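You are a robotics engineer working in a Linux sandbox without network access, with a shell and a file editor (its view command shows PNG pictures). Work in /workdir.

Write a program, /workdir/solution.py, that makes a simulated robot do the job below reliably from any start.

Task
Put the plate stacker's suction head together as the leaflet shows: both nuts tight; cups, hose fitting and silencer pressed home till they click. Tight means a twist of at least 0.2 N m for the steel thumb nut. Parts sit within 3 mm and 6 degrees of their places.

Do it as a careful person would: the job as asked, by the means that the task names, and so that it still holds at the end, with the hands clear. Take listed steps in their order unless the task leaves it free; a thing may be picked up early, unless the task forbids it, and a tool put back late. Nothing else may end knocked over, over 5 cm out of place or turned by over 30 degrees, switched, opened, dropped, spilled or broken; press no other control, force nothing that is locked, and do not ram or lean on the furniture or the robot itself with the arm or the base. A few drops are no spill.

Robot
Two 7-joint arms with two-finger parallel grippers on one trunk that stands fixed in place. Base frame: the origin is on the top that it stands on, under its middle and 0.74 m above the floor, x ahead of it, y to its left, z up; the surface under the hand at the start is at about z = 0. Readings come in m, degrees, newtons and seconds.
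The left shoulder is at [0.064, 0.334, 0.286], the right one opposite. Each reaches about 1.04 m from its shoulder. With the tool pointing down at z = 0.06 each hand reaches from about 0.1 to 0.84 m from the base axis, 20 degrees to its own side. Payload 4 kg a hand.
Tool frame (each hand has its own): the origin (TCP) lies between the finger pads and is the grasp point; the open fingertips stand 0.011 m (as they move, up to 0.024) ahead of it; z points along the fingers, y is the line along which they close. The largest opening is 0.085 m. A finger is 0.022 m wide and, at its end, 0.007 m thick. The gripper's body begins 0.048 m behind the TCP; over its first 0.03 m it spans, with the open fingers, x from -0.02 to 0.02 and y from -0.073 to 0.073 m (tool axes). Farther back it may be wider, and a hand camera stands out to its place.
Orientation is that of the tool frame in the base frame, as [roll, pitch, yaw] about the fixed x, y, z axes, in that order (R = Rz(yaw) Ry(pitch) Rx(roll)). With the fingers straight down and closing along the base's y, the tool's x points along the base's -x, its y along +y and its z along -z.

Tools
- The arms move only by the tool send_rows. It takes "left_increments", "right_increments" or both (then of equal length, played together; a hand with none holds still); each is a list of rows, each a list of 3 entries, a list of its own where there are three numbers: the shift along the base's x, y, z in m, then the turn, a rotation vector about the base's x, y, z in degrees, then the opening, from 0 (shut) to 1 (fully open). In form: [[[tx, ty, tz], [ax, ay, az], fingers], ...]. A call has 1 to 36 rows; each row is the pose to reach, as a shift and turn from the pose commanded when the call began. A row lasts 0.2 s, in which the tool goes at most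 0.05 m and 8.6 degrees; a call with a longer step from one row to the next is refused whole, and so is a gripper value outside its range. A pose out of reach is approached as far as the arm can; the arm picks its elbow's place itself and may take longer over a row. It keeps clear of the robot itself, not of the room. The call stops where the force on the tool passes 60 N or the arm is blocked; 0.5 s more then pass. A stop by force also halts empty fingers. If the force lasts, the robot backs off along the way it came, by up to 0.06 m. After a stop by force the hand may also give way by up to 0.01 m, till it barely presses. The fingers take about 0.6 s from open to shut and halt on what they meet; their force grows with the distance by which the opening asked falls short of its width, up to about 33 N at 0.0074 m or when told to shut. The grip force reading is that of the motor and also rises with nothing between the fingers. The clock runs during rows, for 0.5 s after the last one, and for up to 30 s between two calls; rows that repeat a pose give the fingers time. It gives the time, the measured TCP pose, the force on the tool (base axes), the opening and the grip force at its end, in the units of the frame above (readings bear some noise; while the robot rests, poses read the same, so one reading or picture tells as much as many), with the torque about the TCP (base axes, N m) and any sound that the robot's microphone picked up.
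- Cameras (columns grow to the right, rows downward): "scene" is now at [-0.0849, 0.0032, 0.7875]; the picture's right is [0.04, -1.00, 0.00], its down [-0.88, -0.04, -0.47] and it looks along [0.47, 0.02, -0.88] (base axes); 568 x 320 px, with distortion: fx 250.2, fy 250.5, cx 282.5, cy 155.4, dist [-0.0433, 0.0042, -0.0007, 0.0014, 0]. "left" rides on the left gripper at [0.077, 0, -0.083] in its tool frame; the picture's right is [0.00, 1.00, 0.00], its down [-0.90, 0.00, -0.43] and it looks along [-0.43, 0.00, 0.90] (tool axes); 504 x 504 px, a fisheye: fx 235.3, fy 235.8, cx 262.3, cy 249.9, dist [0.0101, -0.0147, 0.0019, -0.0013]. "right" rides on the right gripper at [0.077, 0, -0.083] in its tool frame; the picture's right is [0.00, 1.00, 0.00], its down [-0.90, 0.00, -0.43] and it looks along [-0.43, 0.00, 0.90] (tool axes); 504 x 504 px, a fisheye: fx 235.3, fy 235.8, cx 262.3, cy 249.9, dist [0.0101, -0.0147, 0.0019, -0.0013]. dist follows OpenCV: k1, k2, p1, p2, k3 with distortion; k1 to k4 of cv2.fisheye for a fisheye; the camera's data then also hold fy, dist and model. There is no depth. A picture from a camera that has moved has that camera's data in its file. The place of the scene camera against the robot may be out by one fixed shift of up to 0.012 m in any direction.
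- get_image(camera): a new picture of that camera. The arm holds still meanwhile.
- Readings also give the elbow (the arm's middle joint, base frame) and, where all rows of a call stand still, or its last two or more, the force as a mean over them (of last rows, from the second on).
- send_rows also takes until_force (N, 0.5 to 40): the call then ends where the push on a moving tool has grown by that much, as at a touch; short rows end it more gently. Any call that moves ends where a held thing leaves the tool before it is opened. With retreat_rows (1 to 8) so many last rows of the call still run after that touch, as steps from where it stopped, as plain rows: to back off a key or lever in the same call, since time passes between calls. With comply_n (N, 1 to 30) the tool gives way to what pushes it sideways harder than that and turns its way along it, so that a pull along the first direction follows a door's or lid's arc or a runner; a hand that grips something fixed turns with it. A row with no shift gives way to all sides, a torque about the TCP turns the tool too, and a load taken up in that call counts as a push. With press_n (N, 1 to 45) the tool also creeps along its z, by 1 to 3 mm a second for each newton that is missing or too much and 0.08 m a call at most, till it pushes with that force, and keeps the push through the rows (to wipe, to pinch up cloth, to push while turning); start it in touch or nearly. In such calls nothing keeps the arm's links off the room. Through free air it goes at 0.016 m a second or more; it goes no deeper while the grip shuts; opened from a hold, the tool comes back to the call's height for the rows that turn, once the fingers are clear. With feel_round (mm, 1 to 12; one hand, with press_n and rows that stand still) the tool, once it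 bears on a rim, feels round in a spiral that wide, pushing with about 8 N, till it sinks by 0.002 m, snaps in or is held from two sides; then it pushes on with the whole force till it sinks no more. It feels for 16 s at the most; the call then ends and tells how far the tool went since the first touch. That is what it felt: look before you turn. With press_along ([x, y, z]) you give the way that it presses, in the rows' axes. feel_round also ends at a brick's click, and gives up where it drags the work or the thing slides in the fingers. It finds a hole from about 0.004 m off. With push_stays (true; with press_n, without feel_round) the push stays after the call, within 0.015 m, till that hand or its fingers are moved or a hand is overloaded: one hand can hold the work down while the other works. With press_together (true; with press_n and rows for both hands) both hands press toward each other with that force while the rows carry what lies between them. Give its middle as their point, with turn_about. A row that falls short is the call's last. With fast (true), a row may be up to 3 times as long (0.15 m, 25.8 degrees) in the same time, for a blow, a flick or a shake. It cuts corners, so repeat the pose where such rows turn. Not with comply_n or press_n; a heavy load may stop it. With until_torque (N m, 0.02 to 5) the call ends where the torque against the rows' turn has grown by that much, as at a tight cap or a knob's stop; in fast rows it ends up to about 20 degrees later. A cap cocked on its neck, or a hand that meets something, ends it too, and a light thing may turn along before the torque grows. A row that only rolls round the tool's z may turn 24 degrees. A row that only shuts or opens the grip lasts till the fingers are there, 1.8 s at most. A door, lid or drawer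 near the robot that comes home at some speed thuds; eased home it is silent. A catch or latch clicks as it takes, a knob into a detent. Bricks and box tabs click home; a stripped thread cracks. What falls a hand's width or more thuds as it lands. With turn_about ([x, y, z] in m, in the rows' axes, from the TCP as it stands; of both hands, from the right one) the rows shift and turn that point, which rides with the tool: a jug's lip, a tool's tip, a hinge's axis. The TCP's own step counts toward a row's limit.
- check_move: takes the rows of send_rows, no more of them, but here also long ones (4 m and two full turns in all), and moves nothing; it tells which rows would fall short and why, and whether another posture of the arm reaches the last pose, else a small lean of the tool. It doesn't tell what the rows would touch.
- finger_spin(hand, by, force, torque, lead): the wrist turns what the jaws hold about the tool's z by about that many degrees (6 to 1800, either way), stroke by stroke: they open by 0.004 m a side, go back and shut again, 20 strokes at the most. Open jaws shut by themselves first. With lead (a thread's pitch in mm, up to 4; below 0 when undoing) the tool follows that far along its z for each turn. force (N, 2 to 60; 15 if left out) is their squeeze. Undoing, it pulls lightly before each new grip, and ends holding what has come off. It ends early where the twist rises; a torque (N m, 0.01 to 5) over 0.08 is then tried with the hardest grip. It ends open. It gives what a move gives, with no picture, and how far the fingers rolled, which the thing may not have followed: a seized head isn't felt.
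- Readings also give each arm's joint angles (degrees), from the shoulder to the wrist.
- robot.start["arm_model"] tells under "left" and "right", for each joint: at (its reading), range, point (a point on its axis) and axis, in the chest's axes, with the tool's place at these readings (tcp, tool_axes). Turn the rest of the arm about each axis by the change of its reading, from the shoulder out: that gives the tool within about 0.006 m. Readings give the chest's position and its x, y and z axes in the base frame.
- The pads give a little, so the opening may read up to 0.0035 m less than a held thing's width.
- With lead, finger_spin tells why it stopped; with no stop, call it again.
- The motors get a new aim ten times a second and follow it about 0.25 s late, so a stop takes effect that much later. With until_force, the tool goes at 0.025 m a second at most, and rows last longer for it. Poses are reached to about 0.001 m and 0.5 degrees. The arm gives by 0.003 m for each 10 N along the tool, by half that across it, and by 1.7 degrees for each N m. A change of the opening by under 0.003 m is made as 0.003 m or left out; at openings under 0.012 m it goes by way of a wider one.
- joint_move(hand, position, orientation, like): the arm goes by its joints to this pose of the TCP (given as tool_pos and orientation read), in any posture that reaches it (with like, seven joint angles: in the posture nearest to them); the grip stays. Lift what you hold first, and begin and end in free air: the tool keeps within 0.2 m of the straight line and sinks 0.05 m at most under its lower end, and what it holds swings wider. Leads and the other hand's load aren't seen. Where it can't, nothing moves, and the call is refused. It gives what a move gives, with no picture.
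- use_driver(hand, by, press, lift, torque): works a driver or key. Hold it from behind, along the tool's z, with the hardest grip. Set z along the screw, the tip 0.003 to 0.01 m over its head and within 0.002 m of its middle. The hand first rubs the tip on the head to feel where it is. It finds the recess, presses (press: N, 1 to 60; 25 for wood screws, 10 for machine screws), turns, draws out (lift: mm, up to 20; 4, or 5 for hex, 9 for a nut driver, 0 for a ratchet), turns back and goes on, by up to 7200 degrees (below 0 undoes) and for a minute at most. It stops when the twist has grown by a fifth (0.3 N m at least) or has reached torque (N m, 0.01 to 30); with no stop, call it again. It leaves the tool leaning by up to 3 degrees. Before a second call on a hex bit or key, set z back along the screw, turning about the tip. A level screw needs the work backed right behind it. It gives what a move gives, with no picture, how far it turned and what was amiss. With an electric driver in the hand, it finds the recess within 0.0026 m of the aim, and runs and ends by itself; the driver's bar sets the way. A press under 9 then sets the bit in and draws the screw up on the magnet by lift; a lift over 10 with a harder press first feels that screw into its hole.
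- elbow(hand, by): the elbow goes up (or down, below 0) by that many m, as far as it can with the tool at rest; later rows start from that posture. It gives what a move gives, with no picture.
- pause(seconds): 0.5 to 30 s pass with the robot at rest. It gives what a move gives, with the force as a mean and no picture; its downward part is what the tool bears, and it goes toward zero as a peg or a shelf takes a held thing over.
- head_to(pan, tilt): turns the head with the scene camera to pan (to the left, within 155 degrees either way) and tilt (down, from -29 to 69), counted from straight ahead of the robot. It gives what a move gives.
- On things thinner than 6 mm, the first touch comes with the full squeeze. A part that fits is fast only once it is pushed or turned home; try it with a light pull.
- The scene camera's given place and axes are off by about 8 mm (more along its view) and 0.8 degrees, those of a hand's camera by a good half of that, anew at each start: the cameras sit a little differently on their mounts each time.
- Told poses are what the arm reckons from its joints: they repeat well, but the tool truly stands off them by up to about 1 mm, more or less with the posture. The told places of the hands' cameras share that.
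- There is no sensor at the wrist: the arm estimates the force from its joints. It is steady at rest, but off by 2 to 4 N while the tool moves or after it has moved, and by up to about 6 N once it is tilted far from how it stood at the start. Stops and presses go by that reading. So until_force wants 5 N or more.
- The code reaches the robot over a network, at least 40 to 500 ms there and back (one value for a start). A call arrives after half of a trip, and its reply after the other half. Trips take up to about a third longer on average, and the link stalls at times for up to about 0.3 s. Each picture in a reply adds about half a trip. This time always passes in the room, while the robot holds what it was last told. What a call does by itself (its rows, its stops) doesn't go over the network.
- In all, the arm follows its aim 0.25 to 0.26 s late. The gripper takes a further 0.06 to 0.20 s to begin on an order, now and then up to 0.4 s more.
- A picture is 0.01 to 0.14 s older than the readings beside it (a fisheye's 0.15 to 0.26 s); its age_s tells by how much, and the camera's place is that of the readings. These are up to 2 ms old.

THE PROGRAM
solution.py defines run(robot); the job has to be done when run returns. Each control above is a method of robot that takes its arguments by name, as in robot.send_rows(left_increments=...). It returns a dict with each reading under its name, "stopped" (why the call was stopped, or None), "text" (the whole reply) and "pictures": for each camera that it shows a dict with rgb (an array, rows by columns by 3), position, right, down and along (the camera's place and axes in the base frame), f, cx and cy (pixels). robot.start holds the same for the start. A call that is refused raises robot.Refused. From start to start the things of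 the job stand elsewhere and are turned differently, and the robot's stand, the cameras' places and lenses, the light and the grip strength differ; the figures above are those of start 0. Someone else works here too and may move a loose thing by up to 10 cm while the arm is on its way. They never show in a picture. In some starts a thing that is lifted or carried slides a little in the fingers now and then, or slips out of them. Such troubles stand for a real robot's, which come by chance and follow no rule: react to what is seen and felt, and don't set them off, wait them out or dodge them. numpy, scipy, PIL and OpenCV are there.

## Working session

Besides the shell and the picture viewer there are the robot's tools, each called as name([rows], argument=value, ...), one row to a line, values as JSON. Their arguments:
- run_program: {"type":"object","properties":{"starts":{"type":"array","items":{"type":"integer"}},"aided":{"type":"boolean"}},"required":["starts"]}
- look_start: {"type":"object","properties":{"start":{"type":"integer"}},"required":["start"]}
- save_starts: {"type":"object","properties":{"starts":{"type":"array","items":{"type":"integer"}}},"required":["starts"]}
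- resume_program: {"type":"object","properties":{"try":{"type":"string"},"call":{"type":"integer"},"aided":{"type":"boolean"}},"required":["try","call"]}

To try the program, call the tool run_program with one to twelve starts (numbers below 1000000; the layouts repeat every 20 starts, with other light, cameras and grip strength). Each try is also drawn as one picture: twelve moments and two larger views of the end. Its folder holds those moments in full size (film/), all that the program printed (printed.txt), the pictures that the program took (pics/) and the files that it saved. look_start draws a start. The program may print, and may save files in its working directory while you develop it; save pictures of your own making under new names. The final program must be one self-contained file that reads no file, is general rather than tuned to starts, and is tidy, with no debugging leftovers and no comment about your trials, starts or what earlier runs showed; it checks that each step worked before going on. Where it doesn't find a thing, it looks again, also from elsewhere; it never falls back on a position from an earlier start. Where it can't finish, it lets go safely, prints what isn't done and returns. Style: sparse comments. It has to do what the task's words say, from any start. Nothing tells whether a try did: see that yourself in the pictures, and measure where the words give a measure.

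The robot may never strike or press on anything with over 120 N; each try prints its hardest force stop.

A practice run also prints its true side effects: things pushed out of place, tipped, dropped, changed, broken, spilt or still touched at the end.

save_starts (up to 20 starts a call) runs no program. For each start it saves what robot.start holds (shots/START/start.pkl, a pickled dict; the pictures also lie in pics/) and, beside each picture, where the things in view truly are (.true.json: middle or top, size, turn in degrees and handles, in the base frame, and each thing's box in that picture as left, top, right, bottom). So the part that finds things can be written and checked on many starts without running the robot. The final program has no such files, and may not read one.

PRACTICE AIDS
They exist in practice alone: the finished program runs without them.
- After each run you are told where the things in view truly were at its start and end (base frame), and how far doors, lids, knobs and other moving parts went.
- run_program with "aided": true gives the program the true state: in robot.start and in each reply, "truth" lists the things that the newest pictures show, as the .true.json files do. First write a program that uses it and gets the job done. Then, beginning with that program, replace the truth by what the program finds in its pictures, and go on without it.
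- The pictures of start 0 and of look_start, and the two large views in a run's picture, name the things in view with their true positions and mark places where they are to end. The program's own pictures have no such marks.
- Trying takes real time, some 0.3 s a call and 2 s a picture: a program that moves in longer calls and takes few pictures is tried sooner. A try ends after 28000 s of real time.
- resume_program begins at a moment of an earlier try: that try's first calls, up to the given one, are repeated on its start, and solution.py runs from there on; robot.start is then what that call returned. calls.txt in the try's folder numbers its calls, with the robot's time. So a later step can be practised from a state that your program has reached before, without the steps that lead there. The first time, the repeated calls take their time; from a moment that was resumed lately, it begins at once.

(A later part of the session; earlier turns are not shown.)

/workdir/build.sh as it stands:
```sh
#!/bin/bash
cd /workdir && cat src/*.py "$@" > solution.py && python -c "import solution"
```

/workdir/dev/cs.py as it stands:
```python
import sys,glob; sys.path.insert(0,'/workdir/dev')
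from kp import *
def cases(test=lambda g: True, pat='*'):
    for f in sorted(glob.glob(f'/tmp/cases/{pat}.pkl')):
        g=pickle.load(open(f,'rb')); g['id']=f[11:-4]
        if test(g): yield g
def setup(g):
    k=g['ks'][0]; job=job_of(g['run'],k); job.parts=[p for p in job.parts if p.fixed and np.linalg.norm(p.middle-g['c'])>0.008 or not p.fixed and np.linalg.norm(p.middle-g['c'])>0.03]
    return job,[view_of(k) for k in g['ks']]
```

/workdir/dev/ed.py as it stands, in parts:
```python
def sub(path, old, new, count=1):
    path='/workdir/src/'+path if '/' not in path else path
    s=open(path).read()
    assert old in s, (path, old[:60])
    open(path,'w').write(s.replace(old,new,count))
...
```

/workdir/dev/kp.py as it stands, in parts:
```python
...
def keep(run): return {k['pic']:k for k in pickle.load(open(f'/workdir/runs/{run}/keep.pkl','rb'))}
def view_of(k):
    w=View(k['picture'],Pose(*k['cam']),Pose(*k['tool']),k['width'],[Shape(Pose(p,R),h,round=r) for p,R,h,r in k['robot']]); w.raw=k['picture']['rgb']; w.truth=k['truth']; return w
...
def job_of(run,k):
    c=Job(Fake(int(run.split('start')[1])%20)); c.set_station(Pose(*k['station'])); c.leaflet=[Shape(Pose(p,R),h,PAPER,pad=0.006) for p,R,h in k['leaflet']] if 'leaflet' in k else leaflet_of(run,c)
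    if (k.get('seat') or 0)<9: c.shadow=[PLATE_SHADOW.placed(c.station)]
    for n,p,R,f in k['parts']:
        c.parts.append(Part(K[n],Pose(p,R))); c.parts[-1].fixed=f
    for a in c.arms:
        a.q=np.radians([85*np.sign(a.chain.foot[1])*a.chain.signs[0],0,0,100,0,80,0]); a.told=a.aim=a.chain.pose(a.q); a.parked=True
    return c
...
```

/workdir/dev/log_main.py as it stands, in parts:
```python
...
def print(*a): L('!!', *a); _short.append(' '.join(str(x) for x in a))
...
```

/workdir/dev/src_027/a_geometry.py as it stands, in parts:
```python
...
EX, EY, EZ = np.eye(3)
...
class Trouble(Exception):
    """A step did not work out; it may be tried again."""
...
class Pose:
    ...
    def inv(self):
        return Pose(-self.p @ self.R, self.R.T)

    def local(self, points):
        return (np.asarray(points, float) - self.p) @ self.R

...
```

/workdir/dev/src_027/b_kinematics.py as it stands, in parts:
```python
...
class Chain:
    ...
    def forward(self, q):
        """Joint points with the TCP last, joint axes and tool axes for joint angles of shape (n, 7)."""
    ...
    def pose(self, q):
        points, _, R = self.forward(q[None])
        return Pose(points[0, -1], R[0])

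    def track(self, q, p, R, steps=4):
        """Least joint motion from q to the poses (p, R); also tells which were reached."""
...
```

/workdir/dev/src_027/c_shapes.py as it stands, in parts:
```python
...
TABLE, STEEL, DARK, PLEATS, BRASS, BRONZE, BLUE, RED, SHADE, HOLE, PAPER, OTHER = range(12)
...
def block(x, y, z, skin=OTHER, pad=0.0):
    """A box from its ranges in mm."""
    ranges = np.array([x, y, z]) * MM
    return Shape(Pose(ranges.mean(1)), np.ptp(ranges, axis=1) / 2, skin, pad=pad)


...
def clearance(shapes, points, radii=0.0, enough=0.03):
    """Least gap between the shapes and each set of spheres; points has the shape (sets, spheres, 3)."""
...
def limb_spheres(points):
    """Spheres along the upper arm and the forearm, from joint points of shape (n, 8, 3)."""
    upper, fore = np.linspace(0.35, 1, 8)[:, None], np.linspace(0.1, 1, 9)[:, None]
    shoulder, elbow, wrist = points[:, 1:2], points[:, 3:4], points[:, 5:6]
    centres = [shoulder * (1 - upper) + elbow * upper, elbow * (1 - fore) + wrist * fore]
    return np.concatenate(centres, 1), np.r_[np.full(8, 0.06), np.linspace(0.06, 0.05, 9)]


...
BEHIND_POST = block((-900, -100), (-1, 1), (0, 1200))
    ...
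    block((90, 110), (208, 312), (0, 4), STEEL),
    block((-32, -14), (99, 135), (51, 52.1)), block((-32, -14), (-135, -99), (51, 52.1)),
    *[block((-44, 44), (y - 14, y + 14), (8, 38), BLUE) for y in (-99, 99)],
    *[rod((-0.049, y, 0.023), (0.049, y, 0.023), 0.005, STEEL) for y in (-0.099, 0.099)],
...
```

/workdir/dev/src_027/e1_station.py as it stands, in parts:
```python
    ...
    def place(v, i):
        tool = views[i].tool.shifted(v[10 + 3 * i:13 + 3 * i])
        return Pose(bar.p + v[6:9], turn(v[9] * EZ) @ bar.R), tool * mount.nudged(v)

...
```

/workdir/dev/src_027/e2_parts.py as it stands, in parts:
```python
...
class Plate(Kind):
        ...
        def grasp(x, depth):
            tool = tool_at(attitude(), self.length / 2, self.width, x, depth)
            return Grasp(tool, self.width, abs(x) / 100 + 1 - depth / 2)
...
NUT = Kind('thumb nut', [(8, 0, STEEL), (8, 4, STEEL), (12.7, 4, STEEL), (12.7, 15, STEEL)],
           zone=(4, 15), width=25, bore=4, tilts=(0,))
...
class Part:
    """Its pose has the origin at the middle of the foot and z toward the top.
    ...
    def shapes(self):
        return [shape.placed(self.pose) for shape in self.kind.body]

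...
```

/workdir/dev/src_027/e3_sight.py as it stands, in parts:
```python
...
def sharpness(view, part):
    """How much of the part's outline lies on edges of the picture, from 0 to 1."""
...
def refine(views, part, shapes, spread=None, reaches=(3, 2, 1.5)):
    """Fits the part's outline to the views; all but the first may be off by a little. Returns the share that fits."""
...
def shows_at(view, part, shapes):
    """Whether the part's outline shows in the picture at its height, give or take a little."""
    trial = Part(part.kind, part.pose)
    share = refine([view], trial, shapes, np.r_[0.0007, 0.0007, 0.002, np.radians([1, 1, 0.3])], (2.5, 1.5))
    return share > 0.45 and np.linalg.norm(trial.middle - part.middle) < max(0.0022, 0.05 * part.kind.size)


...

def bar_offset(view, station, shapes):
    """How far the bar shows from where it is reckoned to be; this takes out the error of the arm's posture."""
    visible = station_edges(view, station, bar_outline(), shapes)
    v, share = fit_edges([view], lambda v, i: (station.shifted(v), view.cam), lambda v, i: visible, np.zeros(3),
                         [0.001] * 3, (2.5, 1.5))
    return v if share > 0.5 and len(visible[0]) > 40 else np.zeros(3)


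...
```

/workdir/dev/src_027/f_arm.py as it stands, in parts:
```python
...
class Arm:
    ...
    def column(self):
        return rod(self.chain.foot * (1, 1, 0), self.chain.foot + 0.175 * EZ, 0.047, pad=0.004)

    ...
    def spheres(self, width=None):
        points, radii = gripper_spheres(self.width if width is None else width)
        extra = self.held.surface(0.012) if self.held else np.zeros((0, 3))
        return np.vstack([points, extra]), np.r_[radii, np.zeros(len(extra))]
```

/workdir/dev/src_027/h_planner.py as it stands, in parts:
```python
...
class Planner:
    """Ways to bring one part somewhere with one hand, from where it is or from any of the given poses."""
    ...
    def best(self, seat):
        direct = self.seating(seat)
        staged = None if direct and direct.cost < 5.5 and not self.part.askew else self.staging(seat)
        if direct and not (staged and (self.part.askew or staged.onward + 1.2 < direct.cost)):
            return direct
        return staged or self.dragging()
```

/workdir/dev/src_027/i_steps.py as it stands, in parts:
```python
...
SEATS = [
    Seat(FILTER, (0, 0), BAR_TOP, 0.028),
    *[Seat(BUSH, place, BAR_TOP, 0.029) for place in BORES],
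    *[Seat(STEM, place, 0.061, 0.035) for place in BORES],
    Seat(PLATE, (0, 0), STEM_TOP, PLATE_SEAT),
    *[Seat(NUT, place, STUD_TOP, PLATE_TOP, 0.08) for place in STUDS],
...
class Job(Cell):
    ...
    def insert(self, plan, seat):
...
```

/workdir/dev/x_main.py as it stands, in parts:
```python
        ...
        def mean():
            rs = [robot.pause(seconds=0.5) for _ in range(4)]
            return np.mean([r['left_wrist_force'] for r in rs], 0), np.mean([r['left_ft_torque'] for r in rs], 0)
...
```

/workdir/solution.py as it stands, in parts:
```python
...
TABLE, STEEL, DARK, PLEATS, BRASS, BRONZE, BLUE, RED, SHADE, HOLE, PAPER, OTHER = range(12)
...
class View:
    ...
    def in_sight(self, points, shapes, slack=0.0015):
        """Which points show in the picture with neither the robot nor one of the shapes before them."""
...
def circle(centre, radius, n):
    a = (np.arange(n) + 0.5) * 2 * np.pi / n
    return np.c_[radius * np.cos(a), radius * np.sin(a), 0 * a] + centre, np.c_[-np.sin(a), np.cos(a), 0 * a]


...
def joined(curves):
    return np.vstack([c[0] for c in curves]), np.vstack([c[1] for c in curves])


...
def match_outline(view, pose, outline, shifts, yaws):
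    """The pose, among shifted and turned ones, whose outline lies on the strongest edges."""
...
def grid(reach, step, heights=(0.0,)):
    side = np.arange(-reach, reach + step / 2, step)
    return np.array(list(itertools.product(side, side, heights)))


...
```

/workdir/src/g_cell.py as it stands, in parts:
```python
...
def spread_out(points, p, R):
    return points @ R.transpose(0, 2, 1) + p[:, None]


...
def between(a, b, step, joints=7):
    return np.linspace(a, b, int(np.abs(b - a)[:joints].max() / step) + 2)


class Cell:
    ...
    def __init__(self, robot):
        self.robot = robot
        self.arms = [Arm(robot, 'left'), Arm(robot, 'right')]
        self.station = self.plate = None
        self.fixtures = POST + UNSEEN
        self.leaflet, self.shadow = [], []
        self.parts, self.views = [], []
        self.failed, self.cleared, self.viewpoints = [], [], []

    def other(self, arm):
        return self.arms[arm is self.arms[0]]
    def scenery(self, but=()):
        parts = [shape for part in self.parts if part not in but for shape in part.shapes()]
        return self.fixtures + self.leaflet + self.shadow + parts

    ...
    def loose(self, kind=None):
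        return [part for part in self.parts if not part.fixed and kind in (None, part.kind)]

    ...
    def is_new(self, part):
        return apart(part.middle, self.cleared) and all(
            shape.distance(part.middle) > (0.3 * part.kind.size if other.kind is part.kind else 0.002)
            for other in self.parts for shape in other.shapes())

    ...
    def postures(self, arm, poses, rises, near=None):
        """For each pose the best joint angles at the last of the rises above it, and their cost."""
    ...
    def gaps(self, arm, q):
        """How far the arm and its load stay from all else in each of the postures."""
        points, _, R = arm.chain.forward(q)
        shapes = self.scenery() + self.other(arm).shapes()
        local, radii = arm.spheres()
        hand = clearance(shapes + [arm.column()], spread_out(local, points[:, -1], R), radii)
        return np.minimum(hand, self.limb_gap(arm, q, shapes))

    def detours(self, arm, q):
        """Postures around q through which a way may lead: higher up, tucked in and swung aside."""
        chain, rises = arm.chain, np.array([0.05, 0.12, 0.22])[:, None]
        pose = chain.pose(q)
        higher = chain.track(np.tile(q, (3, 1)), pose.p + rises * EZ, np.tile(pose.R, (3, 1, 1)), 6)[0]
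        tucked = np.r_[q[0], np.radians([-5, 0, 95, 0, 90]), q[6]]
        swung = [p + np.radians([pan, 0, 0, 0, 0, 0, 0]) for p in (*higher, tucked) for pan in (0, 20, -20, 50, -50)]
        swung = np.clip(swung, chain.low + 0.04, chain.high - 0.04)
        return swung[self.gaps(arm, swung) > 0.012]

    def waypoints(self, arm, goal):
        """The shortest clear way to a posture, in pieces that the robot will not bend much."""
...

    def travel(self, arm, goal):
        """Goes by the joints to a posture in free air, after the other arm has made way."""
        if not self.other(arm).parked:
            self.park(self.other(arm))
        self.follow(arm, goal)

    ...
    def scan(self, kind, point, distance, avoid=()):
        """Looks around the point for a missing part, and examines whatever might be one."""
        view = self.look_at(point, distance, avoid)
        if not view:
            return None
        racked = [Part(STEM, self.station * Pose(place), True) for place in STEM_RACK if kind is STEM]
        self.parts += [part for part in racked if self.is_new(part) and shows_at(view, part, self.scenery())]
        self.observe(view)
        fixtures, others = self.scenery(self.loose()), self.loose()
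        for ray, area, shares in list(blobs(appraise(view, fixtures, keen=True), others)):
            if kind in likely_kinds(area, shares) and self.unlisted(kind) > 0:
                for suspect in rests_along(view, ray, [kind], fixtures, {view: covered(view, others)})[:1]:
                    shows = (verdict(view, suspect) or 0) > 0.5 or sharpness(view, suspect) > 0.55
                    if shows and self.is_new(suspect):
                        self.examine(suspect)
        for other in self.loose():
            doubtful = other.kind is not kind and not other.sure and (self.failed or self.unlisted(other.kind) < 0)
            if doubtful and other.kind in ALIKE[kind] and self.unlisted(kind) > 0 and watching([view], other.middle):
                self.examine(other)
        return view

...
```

```bash
cd /workdir; cat > dev/t_way.py <<'EOF'
import sys; sys.path.insert(0,'/workdir/dev')
from cs import *
run='023_start207'; ks=keep(run); k=ks[42]; job=job_of(run,k)
L,R=job.arms
seat=[s for s in SEATS if s.kind is NUT][0]
for p in job.parts: print(p.kind.name,p.fixed,np.round(p.middle*1e3))
tool=Pose(*k['tool']); q,c=job.postures(L,[tool],()); L.q=q[0]; L.told=L.aim=L.chain.pose(L.q); L.parked=False
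print(np.degrees(L.q).round())
part=job.loose(NUT)[0]
for it in range(4):
    plan=Planner(job,part).best(seat); L.width=plan.pick.opening
    print(plan.arm.side,plan.aim,plan.cost,np.degrees(plan.pick.q).round(),'gap',job.gaps(L,plan.pick.q[None]))
    def who(q):
        points,_,Rr=L.chain.forward(q[None]); local,radii=L.spheres()
        out=[]
        for i,s in enumerate(job.scenery()+R.shapes()+[L.column()]):
            h=clearance([s],spread_out(local,points[:,-1],Rr),radii)[0]; l=clearance([s],*limb_spheres(points))[0]
            if min(h,l)<0.02 and i<len(job.scenery()+R.shapes()): out.append((i-len(job.scenery()),np.round(s.pose.p*1e3).tolist(),round(h*1e3),round(l*1e3)))
        return out,'behind',clearance([BEHIND_POST],*limb_spheres(points))
    print(who(plan.pick.q))
    print('detours',len(job.detours(L,plan.pick.q)),len(job.detours(L,L.q)))
    try: t=time.time(); w=job.waypoints(L,plan.pick.q); print(np.degrees(w).round(),time.time()-t)
    except Trouble as e: print(e,time.time()-t)
    job.failed.append(plan.pick.tool)
EOF
python dev/t_way.py
```

```text
hose fitting False [ 285. -423.    8.]
suction cup False [ 147. -501.   31.]
suction cup False [ 165. -455.   31.]
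dust filter True [ 189. -240.   47.]
guide bush True [ 206. -204.   45.]
guide bush True [ 206. -276.   45.]
guide bush True [ 172. -204.   45.]
thumb nut False [ -11. -229.    7.]
guide bush True [ 172. -276.   45.]
plunger stem True [ 206. -204.   68.]
plunger stem True [ 206. -276.   68.]
plunger stem True [ 172. -204.   68.]
plunger stem True [ 172. -276.   68.]
[  77.   45.   -0.   70.    0.   64. -167.]
left seat 2.0197662962213023 [ 72.  59. -52.  77.  47.  66.  66.] gap [0.01297436]
([(0, [60.0, -330.0, 166.0], 18, 30), (1, [55.0, -330.0, 496.0], 19, 13)], 'behind', array([0.03]))
detours 7 11
there is no clear way for the left arm 1.5212147235870361
left seat 2.1139402966720198 [ 72.  59. -52.  77.  47.  66. 111.] gap [0.01298132]
([(0, [60.0, -330.0, 166.0], 18, 30), (1, [55.0, -330.0, 496.0], 19, 13)], 'behind', array([0.03]))
detours 7 11
[[  77.   -5.    0.   95.    0.   90. -167.]
 [  75.   27.  -26.   86.   24.   78.  -28.]
 [  72.   59.  -52.   77.   47.   66.  111.]] 1.0693957805633545
left seat 2.35664087579352 [ 72.  59. -52.  77.  47.  66. 156.] gap [0.01298924]
([(0, [60.0, -330.0, 166.0], 14, 30), (1, [55.0, -330.0, 496.0], 19, 13)], 'behind', array([0.03]))
detours 7 11
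[[  77.   -5.    0.   95.    0.   90. -167.]
 [  75.   27.  -26.   86.   24.   78.   -6.]
 [  72.   59.  -52.   77.   47.   66.  156.]] 1.2288281917572021
left seat 3.5197662962213023 [ 72.  59. -52.  77.  47.  66.  66.] gap [0.01297436]
([(0, [60.0, -330.0, 166.0], 18, 30), (1, [55.0, -330.0, 496.0], 19, 13)], 'behind', array([0.03]))
detours 7 11
there is no clear way for the left arm 1.5154881477355957
```

```bash
cd /workdir; cat > dev/t_way2.py <<'EOF'
import sys; sys.path.insert(0,'/workdir/dev')
from cs import *
import glob
rng=np.random.default_rng(int(sys.argv[1])); res=collections.Counter(); worst=0; bad=[]
runs=[r.split('/')[-2] for r in sorted(glob.glob('/workdir/runs/023_*/keep.pkl'))]
t0=time.time()
for run in runs:
    ks=keep(run); k=[k for k in ks.values() if k.get('seat')==10][0]; del ks
    job=job_of(run,k); job.parts=[p for p in job.parts if p.fixed]
    for n in range(int(sys.argv[2])):
        p=np.r_[rng.uniform(-0.08,0.2),rng.uniform(-0.55,0.55),0]
        if clearance([s for s in job.scenery() if s.skin!=TABLE]+[a.column() for a in job.arms],p[None,None]+0.01*EZ,enough=1)[0]<0.03: continue
        if np.abs(job.station.local(p)[1])>0.55 or job.station.local(p)[0]<-0.3: continue
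        for a in job.arms:
            a.q=np.radians([85*a.outward,0,0,100,0,80,0]); a.told=a.aim=a.chain.pose(a.q); a.parked=True; a.held=None
        part=Part(NUT,Pose(p)); job.parts.append(part)
        plan=Planner(job,part).best(SEATS[10]); 
        if not plan: res['noplan']+=1; print(run,'noplan',np.round(p*1e3)); job.parts.remove(part); continue
        arm=plan.arm; arm.width=plan.pick.opening; ok=True
        for stage,goal in (('pick',plan.pick.q),('place',plan.place.q)):
            t=time.time()
            try: job.waypoints(arm,goal); res[stage]+=1
            except Trouble: res[stage+' blocked']+=1; print(run,stage,'blocked',arm.side,plan.aim,np.round(p*1e3),np.degrees(goal).round(),np.round(job.gaps(arm,np.array([arm.q,goal]))*1e3),round(time.time()-t,1))
            worst=max(worst,time.time()-t)
            if stage=='pick':
                job.parts.remove(part); arm.q=goal; arm.told=arm.aim=arm.chain.pose(goal); arm.held=Part(NUT,plan.grasp.tool.inv()); arm.width=0.025
print(res,'worst',worst,'total',time.time()-t0)
EOF
timeout 550 python dev/t_way2.py 1 25
```

```text
Counter() worst 0 total 1.4827699661254883
```

```bash
cd /workdir; sed -i 's/if clearance(\[s for s in job.scenery() if s.skin!=TABLE\]+\[a.column() for a in job.arms\],p\[None,None\]+0.01\*EZ,enough=1)\[0\]<0.03/if clearance([s for s in job.scenery() if s.skin!=TABLE]+[a.column() for a in job.arms],p[None,None]+0.01*EZ,enough=1.0)[0]<0.03/' dev/t_way2.py; timeout 570 python dev/t_way2.py 1 25
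```

```text
023_start207 pick blocked right seat [-45. 257.   0.] [ 78.  62. -52.  69.  47.  70. 126.] [30. 16.] 2.8
023_start207 place blocked right seat [-45. 257.   0.] [ 26.   5. -28. 139.   4.  37.  64.] [16. 28.] 1.1
023_start207 pick blocked left stage [-73. -59.   0.] [ 79.  63. -52.  78.  29.  85. -42.] [30.  8.] 1.9
023_start207 place blocked left stage [-73. -59.   0.] [60. 66. -0. 45. -0. 99. -0.] [12. 30.] 0.6
023_start208 pick blocked right seat [-40. 239.   0.] [ 76.  60. -52.  74.  47.  68. 124.] [30. 23.] 4.8
023_start218 pick blocked right stage [ -9. 271.   0.] [ 76.  74. -77.  89. 100.  92.  61.] [30. 27.] 2.7
023_start218 place blocked right stage [ -9. 271.   0.] [65. 68.  0. 41. 19. 95. 38.] [27. 30.] 1.1
Counter({'place': 149, 'pick': 148, 'pick blocked': 4, 'place blocked': 3}) worst 4.848161458969116 total 386.5386860370636
```

```bash
cd /workdir; cat > /tmp/e.py <<'EOF'
import sys; sys.path.insert(0,'/workdir/dev')
from ed import *
between('g_cell.py',"    def detours(self, arm, q):","    def travel(self, arm, goal):",'''    def detours(self, arm, q, scatter):
        """Postures around q through which a way may lead: higher up, tucked in, swung aside and scattered."""
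        chain, rises = arm.chain, np.array([0.05, 0.12, 0.22])[:, None]
        pose = chain.pose(q)
        higher = chain.track(np.tile(q, (3, 1)), pose.p + rises * EZ, np.tile(pose.R, (3, 1, 1)), 6)[0]
        tucked = np.r_[q[0], np.radians([-5, 0, 95, 0, 90]), q[6]]
        swung = [p + np.radians([pan, 0, 0, 0, 0, 0, 0]) for p in (*higher, tucked) for pan in (0, 20, -20, 50, -50)]
        toward = np.linspace(q, tucked, scatter)
        swung += list(toward + self.chance.normal(0, (0.1, 0.1, 0.2, 0.2, 0.2, 0.2, 0.1), toward.shape))
        swung = np.clip(swung, chain.low + 0.04, chain.high - 0.04)
        return swung[self.gaps(arm, swung) > 0.012]

    def waypoints(self, arm, goal, scatter=0):
        """The shortest clear way to a posture, in pieces that the robot will not bend much."""
        nodes = np.vstack([arm.q, goal, self.detours(arm, arm.q, scatter), self.detours(arm, goal, scatter)])
        lengths = np.linalg.norm((nodes[:, None] - nodes) * (1, 1, 1, 1, 0.5, 0.5, 0.3), axis=-1) + 0.2
        needs = np.minimum(self.gaps(arm, nodes) - 0.002, 0.009 if scatter else 0.02)

        @functools.cache
        def clear(i, k):
            return self.gaps(arm, between(nodes[i], nodes[k], 0.04)).min() >= min(needs[i], max(needs[k], 0))

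        while True:
            before, way = dijkstra(lengths, indices=0, return_predecessors=True)[1], [1]
            if before[1] < 0 and not scatter:
                return self.waypoints(arm, goal, scatter=40)
            if before[1] < 0:
                raise Trouble(f'there is no clear way for the {arm.side} arm')
            while way[0]:
                way.insert(0, before[way[0]])
            blocked = next((leg for leg in zip(way, way[1:]) if not clear(*leg)), None)
            if not blocked:
                return [q for i, k in zip(way, way[1:]) for q in between(nodes[i], nodes[k], 1.1, 6)[1:]]
            lengths[blocked] = np.inf

''')
sub('g_cell.py',"        self.failed, self.cleared, self.viewpoints = [], [], []\n","        self.failed, self.cleared, self.viewpoints = [], [], []\n        self.chance = np.random.default_rng(0)\n")
EOF
python /tmp/e.py; ./build.sh; cat > dev/t_way3.py <<'EOF'
import sys; sys.path.insert(0,'/workdir/dev')
from cs import *
for run,p in [('023_start207',(-45,257)),('023_start207',(-73,-59)),('023_start208',(-40,239)),('023_start218',(-9,271)),('023_start207',(-11,-229))]:
    ks=keep(run); k=[k for k in ks.values() if k.get('seat')==10][0]; del ks
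    job=job_of(run,k); job.parts=[p for p in job.parts if p.fixed]; p=np.r_[p,0]*1e-3
    part=Part(NUT,Pose(p)); job.parts.append(part)
    plan=Planner(job,part).best(SEATS[10]); arm=plan.arm; arm.width=plan.pick.opening
    for stage,goal in (('pick',plan.pick.q),('place',plan.place.q)):
        for rep in range(2):
            t=time.time()
            try:
                w=np.vstack([arm.q,job.waypoints(arm,goal)]); g=min(job.gaps(arm,between(a,b,0.02)).min() for a,b in zip(w,w[1:])); r=f'ok {len(w)-1} legs gap {g*1e3:.0f}'
            except Trouble: r='blocked'
            print(run,np.round(p*1e3),stage,r,np.round(job.gaps(arm,np.array([arm.q,goal]))*1e3),round(time.time()-t,1))
        if stage=='pick':
            job.parts.remove(part); arm.q=goal; arm.told=arm.aim=arm.chain.pose(goal); arm.held=Part(NUT,plan.grasp.tool.inv()); arm.width=0.025
EOF
timeout 500 python dev/t_way3.py
```

```text
023_start207 [-45. 257.   0.] pick ok 4 legs gap 13 [30. 16.] 5.7
023_start207 [-45. 257.   0.] pick ok 4 legs gap 9 [30. 16.] 7.1
023_start207 [-45. 257.   0.] place ok 3 legs gap 10 [16. 28.] 1.8
023_start207 [-45. 257.   0.] place ok 2 legs gap 16 [16. 28.] 1.8
023_start207 [-73. -59.   0.] pick ok 4 legs gap 8 [30.  8.] 4.2
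023_start207 [-73. -59.   0.] pick ok 4 legs gap 8 [30.  8.] 2.3
023_start207 [-73. -59.   0.] place ok 3 legs gap 13 [13. 30.] 1.9
023_start207 [-73. -59.   0.] place ok 2 legs gap 11 [13. 30.] 1.0
023_start208 [-40. 239.   0.] pick ok 4 legs gap 16 [30. 23.] 6.9
023_start208 [-40. 239.   0.] pick ok 4 legs gap 23 [30. 23.] 4.4
023_start208 [-40. 239.   0.] place ok 2 legs gap 23 [23. 30.] 0.1
023_start208 [-40. 239.   0.] place ok 2 legs gap 23 [23. 30.] 0.1
023_start218 [ -9. 271.   0.] pick ok 4 legs gap 21 [30. 27.] 4.0
023_start218 [ -9. 271.   0.] pick ok 5 legs gap 17 [30. 27.] 5.4
023_start218 [ -9. 271.   0.] place ok 3 legs gap 11 [27. 30.] 5.8
023_start218 [ -9. 271.   0.] place ok 3 legs gap 10 [27. 30.] 4.6
023_start207 [ -11. -229.    0.] pick ok 5 legs gap 13 [30. 13.] 1.8
023_start207 [ -11. -229.    0.] pick ok 5 legs gap 13 [30. 13.] 2.1
023_start207 [ -11. -229.    0.] place ok 2 legs gap 13 [13. 30.] 0.3
023_start207 [ -11. -229.    0.] place ok 2 legs gap 13 [13. 30.] 0.3
```

```bash
cd /workdir; cat > /tmp/e.py <<'EOF'
import sys; sys.path.insert(0,'/workdir/dev')
from ed import *
sub('c_shapes.py',"    block((-32, -14), (99, 135), (51, 52.1)), block((-32, -14), (-135, -99), (51, 52.1)),\n","    block((-29, -14), (98, 134), (51, 52.1), PAPER), block((-29, -14), (-134, -98), (51, 52.1), PAPER),\n")
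EOF
python /tmp/e.py; ./build.sh; grep -n "PAPER" src/*.py | cut -c1-170; python dev/t_516.py 63 64 65 69 70 71
```

```text
src/c_shapes.py:5:TABLE, STEEL, DARK, PLEATS, BRASS, BRONZE, BLUE, RED, SHADE, HOLE, PAPER, OTHER = range(12)
src/c_shapes.py:149:    block((-29, -14), (98, 134), (51, 52.1), PAPER), block((-29, -14), (-134, -98), (51, 52.1), PAPER),
src/c_shapes.py:164:    return [block((0, 150), (-half, half), (0, 300), PAPER, 0.006 + spare).placed(face)]
src/e3_sight.py:22:              PAPER: list(range(SHADE)), OTHER: list(range(SHADE))}
src/e3_sight.py:93:    odds = skin_odds(view, table if table.sum() > 500 else skin < PAPER)
src/e3_sight.py:103:    view.gain[:, skin >= PAPER] = 0
src/e3_sight.py:192:    tops = 2 + np.min([s.hit(np.r_[point[:2], 2], rays) for s in fixtures if s.skin < PAPER], 0) * rays[:, 2]
src/e3_sight.py:244:        gaps = np.min([s.distance(points) + s.pad for s in shapes if s.skin != PAPER], 0)
63 []
64 []
65 [(np.float64(3.9), array([0. , 0.5, 0.5, 0. , 0. , 0. , 0. , 0. ]))]
69 []
70 []
71 [(np.float64(5.3), array([0. , 0.8, 0. , 0.2, 0. , 0. , 0. , 0. ])), (np.float64(1.6), array([0. , 0.4, 0.6, 0. , 0. , 0. , 0. , 0. ]))]
```

View /tmp/m.png

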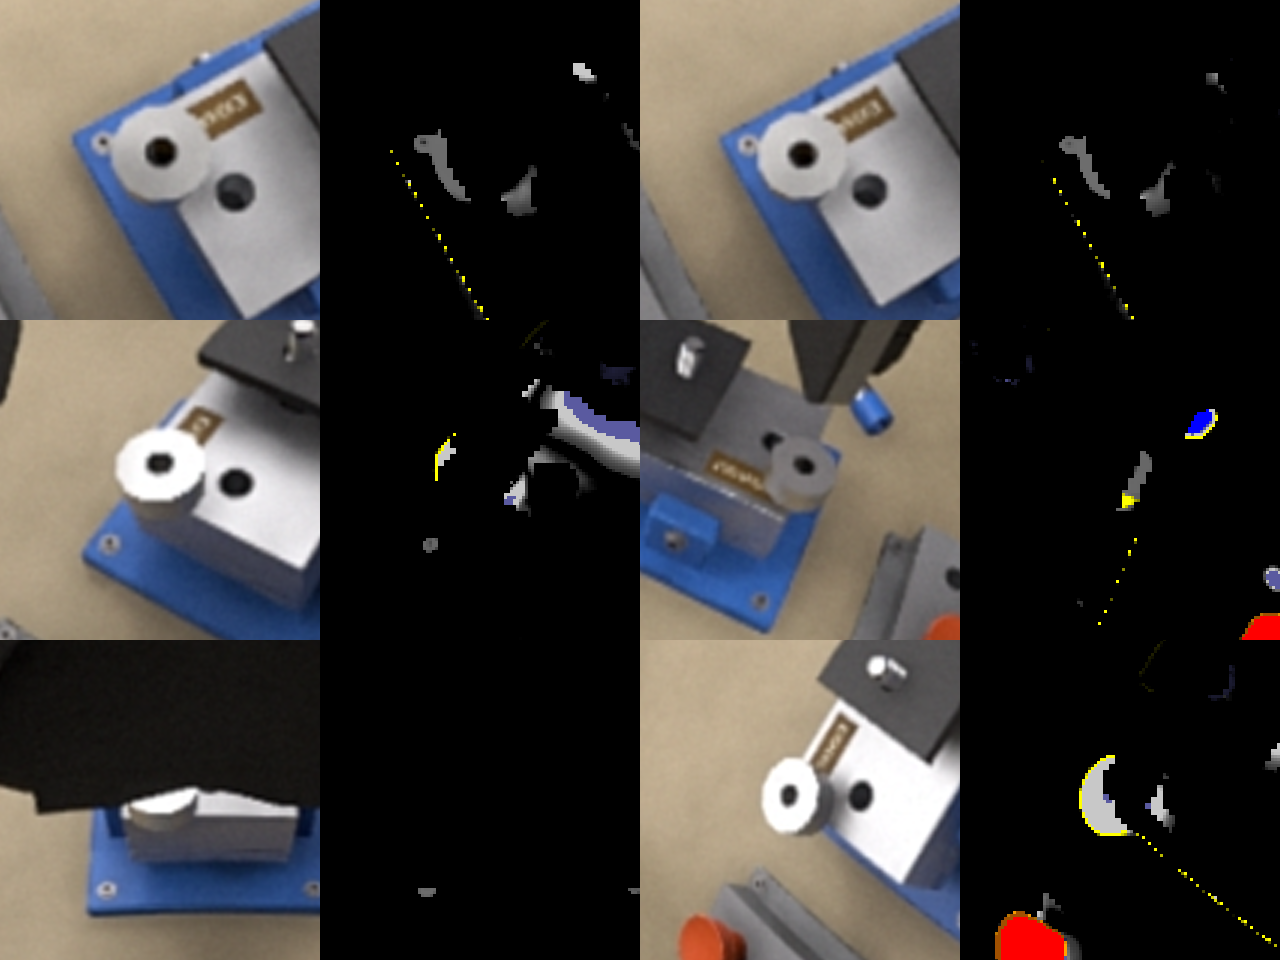

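```bash
cd /workdir; cat > /tmp/e.py <<'EOF'
import sys; sys.path.insert(0,'/workdir/dev')
from ed import *
sub('e3_sight.py','''def bar_offset(view''','''def nuts_on_steel(view, shapes):
    """Nuts that stand on the steel tops. They shine as the tops do, so only their outline tells."""
    rims = joined([circle(NUT.length * EZ, NUT.width / 2, 30), circle(NUT.length * EZ, NUT.bore, 20)])
    for top in (shape for shape in shapes if shape.skin == STEEL and shape.half[:2].min() > 0.03):
        spots = grid(0.135, 0.0015)
        spots = top.pose(spots[(np.abs(spots) <= top.half).all(1)] + top.half[2] * EZ)
        middles = spots + NUT.length / 2 * EZ
        room = clearance(shapes, middles[:, None]) > 0.006
        spots = spots[room & (np.linalg.norm(middles - view.cam.p, axis=1) < 0.3) & view.in_sight(middles, shapes)]
        if len(spots):
            part = Part(NUT, match_outline(view, Pose(spots[0]), rims, spots - spots[0], (0,)), True)
            if refine([view], part, shapes) > 0.6:
                part.askew = True
                yield part


def bar_offset(view''')
EOF
python /tmp/e.py; ./build.sh; cat > dev/t_nut.py <<'EOF'
import sys,glob; sys.path.insert(0,'/workdir/dev')
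from cs import *
import solution as S
_r=S.refine; H=[]
def rf(vs,p,*a,**k):
    r=_r(vs,p,*a,**k); H.append((r,p,sharpness(vs[0],p))); return r
S.refine=rf; FP=[]; T=[]
for f in sorted(glob.glob(f'/workdir/runs/{sys.argv[1]}/keep.pkl')):
    run=f.split('/')[-2]; ks=keep(run)
    for n,k in ks.items():
        if k.get('seat') not in (10,11) or k['held'] or k['width']<0.08 or 'leaflet' not in k: continue
        job=job_of(run,k); v=view_of(k); H.clear(); t=time.time()
        job.parts=[p for p in job.parts if p.fixed or p.kind is not NUT]
        list(nuts_on_steel(v,job.scenery())); T.append(time.time()-t)
        tr=[np.array(t['centre']) for t in k['truth'] if 'nut' in t['name'] and 0.02<t['centre'][2]<0.07]
        for c in tr:
            near=[(round(r,2),round(s,2),np.round((p.middle-c)*1e3,1).tolist()) for r,p,s in H if np.linalg.norm(p.middle-c)<0.006]
            print(run,n,'true',np.round(job.station.local(c)*1e3),'far',round(np.linalg.norm(v.cam.p-c),2),near)
        FP+=[(round(r,2),round(s,2),run,n,np.round(job.station.local(p.middle)*1e3).tolist()) for r,p,s in H if all(np.linalg.norm(p.middle-c)>0.006 for c in tr)]
FP.sort(reverse=True); print(len(T),'pics',np.mean(T),'s'); [print(x) for x in FP[:10]]
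EOF
timeout 570 python dev/t_nut.py '026*'
```

```text
026_start516 62 true [ -17. -134.   60.] far 0.24 [(np.float64(0.92), 0.89, [-0.2, 0.9, -0.5])]
026_start516 63 true [ -17. -134.   60.] far 0.19 [(np.float64(0.83), 0.78, [-0.3, 0.5, -0.4])]
026_start516 64 true [ -17. -134.   60.] far 0.21 [(np.float64(0.84), 0.82, [0.1, 0.7, -0.5])]
026_start516 65 true [ -17. -134.   60.] far 0.21 [(np.float64(0.93), 0.83, [0.1, 1.1, -0.4])]
026_start516 66 true [ -17. -134.   60.] far 0.21 [(np.float64(0.88), 0.9, [-0.3, 0.5, -0.3])]
026_start516 67 true [ -17. -134.   60.] far 0.23 [(np.float64(0.84), 0.63, [-0.2, 0.7, -0.4])]
026_start516 68 true [ -17. -134.   60.] far 0.18 [(np.float64(0.93), 0.77, [0.3, 0.6, -0.3])]
026_start516 69 true [ -17. -134.   60.] far 0.26 [(np.float64(0.86), 0.68, [0.7, 0.6, -0.5])]
026_start516 70 true [ -17. -134.   60.] far 0.27 []
026_start516 71 true [ -17. -134.   60.] far 0.27 [(np.float64(0.93), 0.87, [-0.2, 0.4, -0.4])]
026_start516 72 true [ -17. -134.   60.] far 0.16 [(np.float64(0.88), 0.85, [0.2, 0.8, -0.2])]
026_start516 73 true [ -17. -134.   60.] far 0.19 [(np.float64(0.91), 0.85, [0.8, 1.4, 0.1])]
026_start516 74 true [ -17. -134.   60.] far 0.2 [(np.float64(0.89), 0.74, [-0.2, 0.3, -0.7])]
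026_start516 75 true [ -17. -134.   60.] far 0.24 []
026_start516 76 true [ -17. -134.   60.] far 0.4 []
026_start516 77 true [ -17. -134.   60.] far 0.32 []
026_start516 78 true [ -17. -134.   60.] far 0.3 []
026_start516 79 true [ -17. -134.   60.] far 0.36 []
026_start516 80 true [ -17. -134.   60.] far 0.33 []
026_start516 81 true [ -17. -134.   60.] far 0.3 [(np.float64(0.83), 0.63, [-0.7, 0.7, -0.5])]
026_start516 82 true [ -17. -134.   60.] far 0.31 []
026_start516 83 true [ -17. -134.   60.] far 0.39 []
026_start516 84 true [ -17. -134.   60.] far 0.37 []
026_start516 85 true [ -17. -134.   60.] far 0.43 []
026_start516 86 true [ -17. -134.   60.] far 0.39 []
026_start516 87 true [ -17. -134.   60.] far 0.4 []
187 pics 0.7148903703944568 s
(np.float64(0.82), 0.62, '026_start508', 78, [29.0, 47.0, 59.0])
(np.float64(0.81), 0.58, '026_start517', 72, [29.0, 48.0, 60.0])
(np.float64(0.67), 0.74, '026_start517', 67, [-20.0, 109.0, 60.0])
(np.float64(0.67), 0.62, '026_start500', 84, [-25.0, -297.0, 27.0])
(np.float64(0.66), 0.75, '026_start504', 110, [-25.0, 122.0, 59.0])
(np.float64(0.66), 0.57, '026_start506', 90, [28.0, 48.0, 59.0])
(np.float64(0.64), 0.46, '026_start516', 54, [-37.0, -323.0, 27.0])
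(np.float64(0.62), 0.64, '026_start512', 74, [-28.0, -109.0, 60.0])
(np.float64(0.62), 0.56, '026_start516', 57, [25.0, -112.0, 59.0])
(np.float64(0.61), 0.58, '026_start510', 87, [-41.0, -340.0, 28.0])
```

```bash
cd /workdir; cat > /tmp/e.py <<'EOF'
import sys; sys.path.insert(0,'/workdir/dev')
from ed import *
between('e3_sight.py',"        middles = spots + NUT.length / 2 * EZ\n","def bar_offset(view",'''        heads = spots + NUT.length * EZ
        room = clearance(shapes, heads[:, None]) > 0.011
        spots = spots[room & (np.linalg.norm(heads - view.cam.p, axis=1) < 0.3) & view.in_sight(heads, shapes)]
        if len(spots):
            part = Part(NUT, match_outline(view, Pose(spots[0]), rims, spots - spots[0], (0,)), True)
            if refine([view], part, shapes) > 0.76:
                part.askew = True
                yield part


''')
EOF
python /tmp/e.py; ./build.sh; sed -i "s/ or 'leaflet' not in k: continue/: continue/; s/print(run,n,'true'/np.linalg.norm(v.cam.p-c)<0.3 and print(run,n,'true'/" dev/t_nut.py; (timeout 570 python dev/t_nut.py '02[12]*' > /tmp/a.txt 2>&1 &  timeout 570 python dev/t_nut.py '02[36]*' > /tmp/b.txt 2>&1; wait); cut -c1-150 /tmp/a.txt | tail -50; tail -11 /tmp/b.txt
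```

```text
022_start119 97 true [  -2. -233.   28.] far 0.22 [(np.float64(0.87), 0.9, [1.1, 1.2, -0.4])]
022_start119 98 true [  -2. -233.   28.] far 0.2 [(np.float64(0.88), 0.84, [0.7, 1.0, -0.6])]
022_start119 99 true [  -2. -233.   28.] far 0.2 [(np.float64(0.78), 0.62, [1.3, 1.3, -0.5])]
022_start119 100 true [  -2. -233.   28.] far 0.2 [(np.float64(0.91), 0.83, [0.9, 0.8, -0.4])]
174 pics 0.7720506698235698 s
(np.float64(0.62), 0.56, '022_start109', 61, [10.0, -105.0, 60.0])
(np.float64(0.6), 0.5, '021_start1', 142, [19.0, 183.0, 11.0])
(np.float64(0.59), 0.55, '022_start107', 113, [-43.0, -233.0, 28.0])
(np.float64(0.58), 0.47, '022_start107', 104, [-15.0, -109.0, 59.0])
(np.float64(0.56), 0.51, '022_start107', 114, [-27.0, -241.0, 27.0])
(np.float64(0.56), 0.49, '021_start18', 104, [-16.0, -205.0, 27.0])
(np.float64(0.55), 0.66, '022_start112', 95, [-26.0, 116.0, 60.0])
(np.float64(0.54), 0.72, '022_start119', 85, [-4.0, 126.0, 59.0])
(np.float64(0.54), 0.5, '021_start7', 103, [-20.0, -292.0, 28.0])
(np.float64(0.53), 0.75, '022_start107', 94, [-14.0, 110.0, 60.0])
262 pics 0.6754390802092225 s
(np.float64(0.69), 0.67, '026_start512', 68, [-14.0, 108.0, 59.0])
(np.float64(0.67), 0.74, '026_start517', 67, [-20.0, 109.0, 60.0])
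(np.float64(0.64), 0.7, '026_start502', 93, [-15.0, 109.0, 59.0])
(np.float64(0.62), 0.64, '026_start512', 74, [-28.0, -109.0, 60.0])
(np.float64(0.62), 0.56, '026_start516', 57, [25.0, -112.0, 59.0])
(np.float64(0.6), 0.78, '023_start217', 43, [-20.0, 110.0, 59.0])
(np.float64(0.6), 0.72, '026_start504', 128, [-21.0, 109.0, 60.0])
(np.float64(0.58), 0.62, '026_start512', 73, [-31.0, 110.0, 60.0])
(np.float64(0.58), 0.58, '026_start513', 64, [-19.0, -233.0, 27.0])
(np.float64(0.55), 0.54, '023_start207', 60, [-21.0, -243.0, 27.0])
```

```bash
cd /workdir; cat > /tmp/e.py <<'EOF'
import sys; sys.path.insert(0,'/workdir/dev')
from ed import *
sub('g_cell.py','''        self.parts += [part for part in racked if self.is_new(part) and shows_at(view, part, self.scenery())]
''','''        self.parts += [part for part in racked if self.is_new(part) and shows_at(view, part, self.scenery())]
        if kind is NUT:
            self.parts += list(filter(self.is_new, nuts_on_steel(view, self.scenery())))
''')
EOF
python /tmp/e.py; ./build.sh; cat dev/drop_main.py; cat dev/brief.py; df -h /workdir | tail -1; du -sh runs
```

```text
CAP = 4500
TRIES = 9
_S['tail'] = 2
SALT = 5
_P = {FILTER: .9, BUSH: .22, STEM: .4, PLATE: .45, NUT: .6, CUP: .25, FITTING: .6, SILENCER: .6}
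_P_OFF = 0.15
_grip = Job.grip
def _grip2(job, plan, kind):
    _grip(job, plan, kind)
    rng, arm = _S['rng'], plan.arm
    if _S.pop('drop', False):
        u = rng.uniform(-0.3, 1.0)
        if u > 0:
            if not job.other(arm).parked: job.park(job.other(arm))
            way = [arm.q] + job.waypoints(arm, plan.place.q)
            s = min(u, 1) * (len(way) - 1); i = min(int(s), len(way) - 2)
            try: job.follow(arm, way[i] + (s - i) * (way[i + 1] - way[i]))
            except Trouble:
                if not arm.held: raise
        L('## DROP', kind.name, round(u, 2), mm(arm.pose.p - job.station.p))
        arm.held = None
        arm.set_width(arm.width + 0.012 + 2 * kind.give); arm.set_width(0)
        raise Trouble('it slipped out of the fingers')
Job.grip = _grip2
_lower = Job.lower
def _lower2(job, arm, tool, depth):
    rng = _S['rng']
    if rng.random() < _P_OFF:
        y = unit(tool.R[:, 1] * (1, 1, 0)); a, b = rng.uniform(-3.5, 3.5), rng.uniform(-1, 1)
        L('## OFF', round(a, 1), round(b, 1)); tool = tool.shifted(MM * (a * np.cross(y, EZ) + b * y))
    return _lower(job, arm, tool, depth)
Job.lower = _lower2
_fit3 = Job.fit
def _fit4(job, seat):
    if 'rng' not in _S: _S['rng'] = np.random.default_rng([SALT, int(abs(job.station.p.sum()) * 1e7)])
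    _S['drop'] = _S['rng'].random() < _P[seat.kind]
    _S['looks'] = 0
    try: _fit3(job, seat)
    except (Trouble, _GiveUp) as t:
        L('## FAILED', seat.kind.name); _S.setdefault('lost', []).append(seat.kind.name)
        if seat.kind in (BUSH, PLATE): raise Trouble('DEV lost')
        job.recover()
Job.fit = _fit4
_scan = Job.scan
def _scan2(job, *a, **k):
    if job.failed:
        _S['looks'] += 1
        if _S['looks'] > 16: raise _GiveUp()
    return _scan(job, *a, **k)
Job.scan = _scan2
class _GiveUp(BaseException): pass
_run3 = run
def run(robot):
    _run3(robot); _b.print('lost', _S.get('lost'))
import sys,re
f=sys.argv[1]; a=sys.argv[2] if len(sys.argv)>2 else 'station'; n=int(sys.argv[3]) if len(sys.argv)>3 else 400
L=open(f'/workdir/runs/{f}/log.txt').read().split('\n'); i=next(k for k,l in enumerate(L) if re.search(a,l)); out=[]; last=''
for l in L[i:]:
    if re.match(r'  c\d+ t\d+ . send_rows  p.* w[\d.]+ $',l) or ' pic ' in l: continue
    if "'until_force': 10" in l and 'stopped' not in l: continue
    if l.startswith('   plan') and l[:32]==last: continue
    if l.startswith('   plan'): last=l[:32]
    if l.startswith('=='): last=''
    l=l.replace('truth-belief','T').replace('send_rows ','').replace("'stopped': ",'').replace(' (right hand)','').replace(' (left hand)','').replace('stopped in ','').replace(', ',' ').replace('.0 ',' ').replace('.0]',']').replace("'",'')
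    out.append(l[:170].strip())
print('\n'.join(out[:n]))
/dev/vda        252G   16G   66G  20% /
13G	runs
```

```bash
cd /workdir; sed -i 's/^SALT = 5/SALT = 6/; s/NUT: .6, CUP: .25/NUT: 1.0, CUP: .3/' dev/drop_main.py; cp -r src dev/src_028; ./build.sh dev/log_main.py dev/drop_main.py
```

```text
(no output)
```

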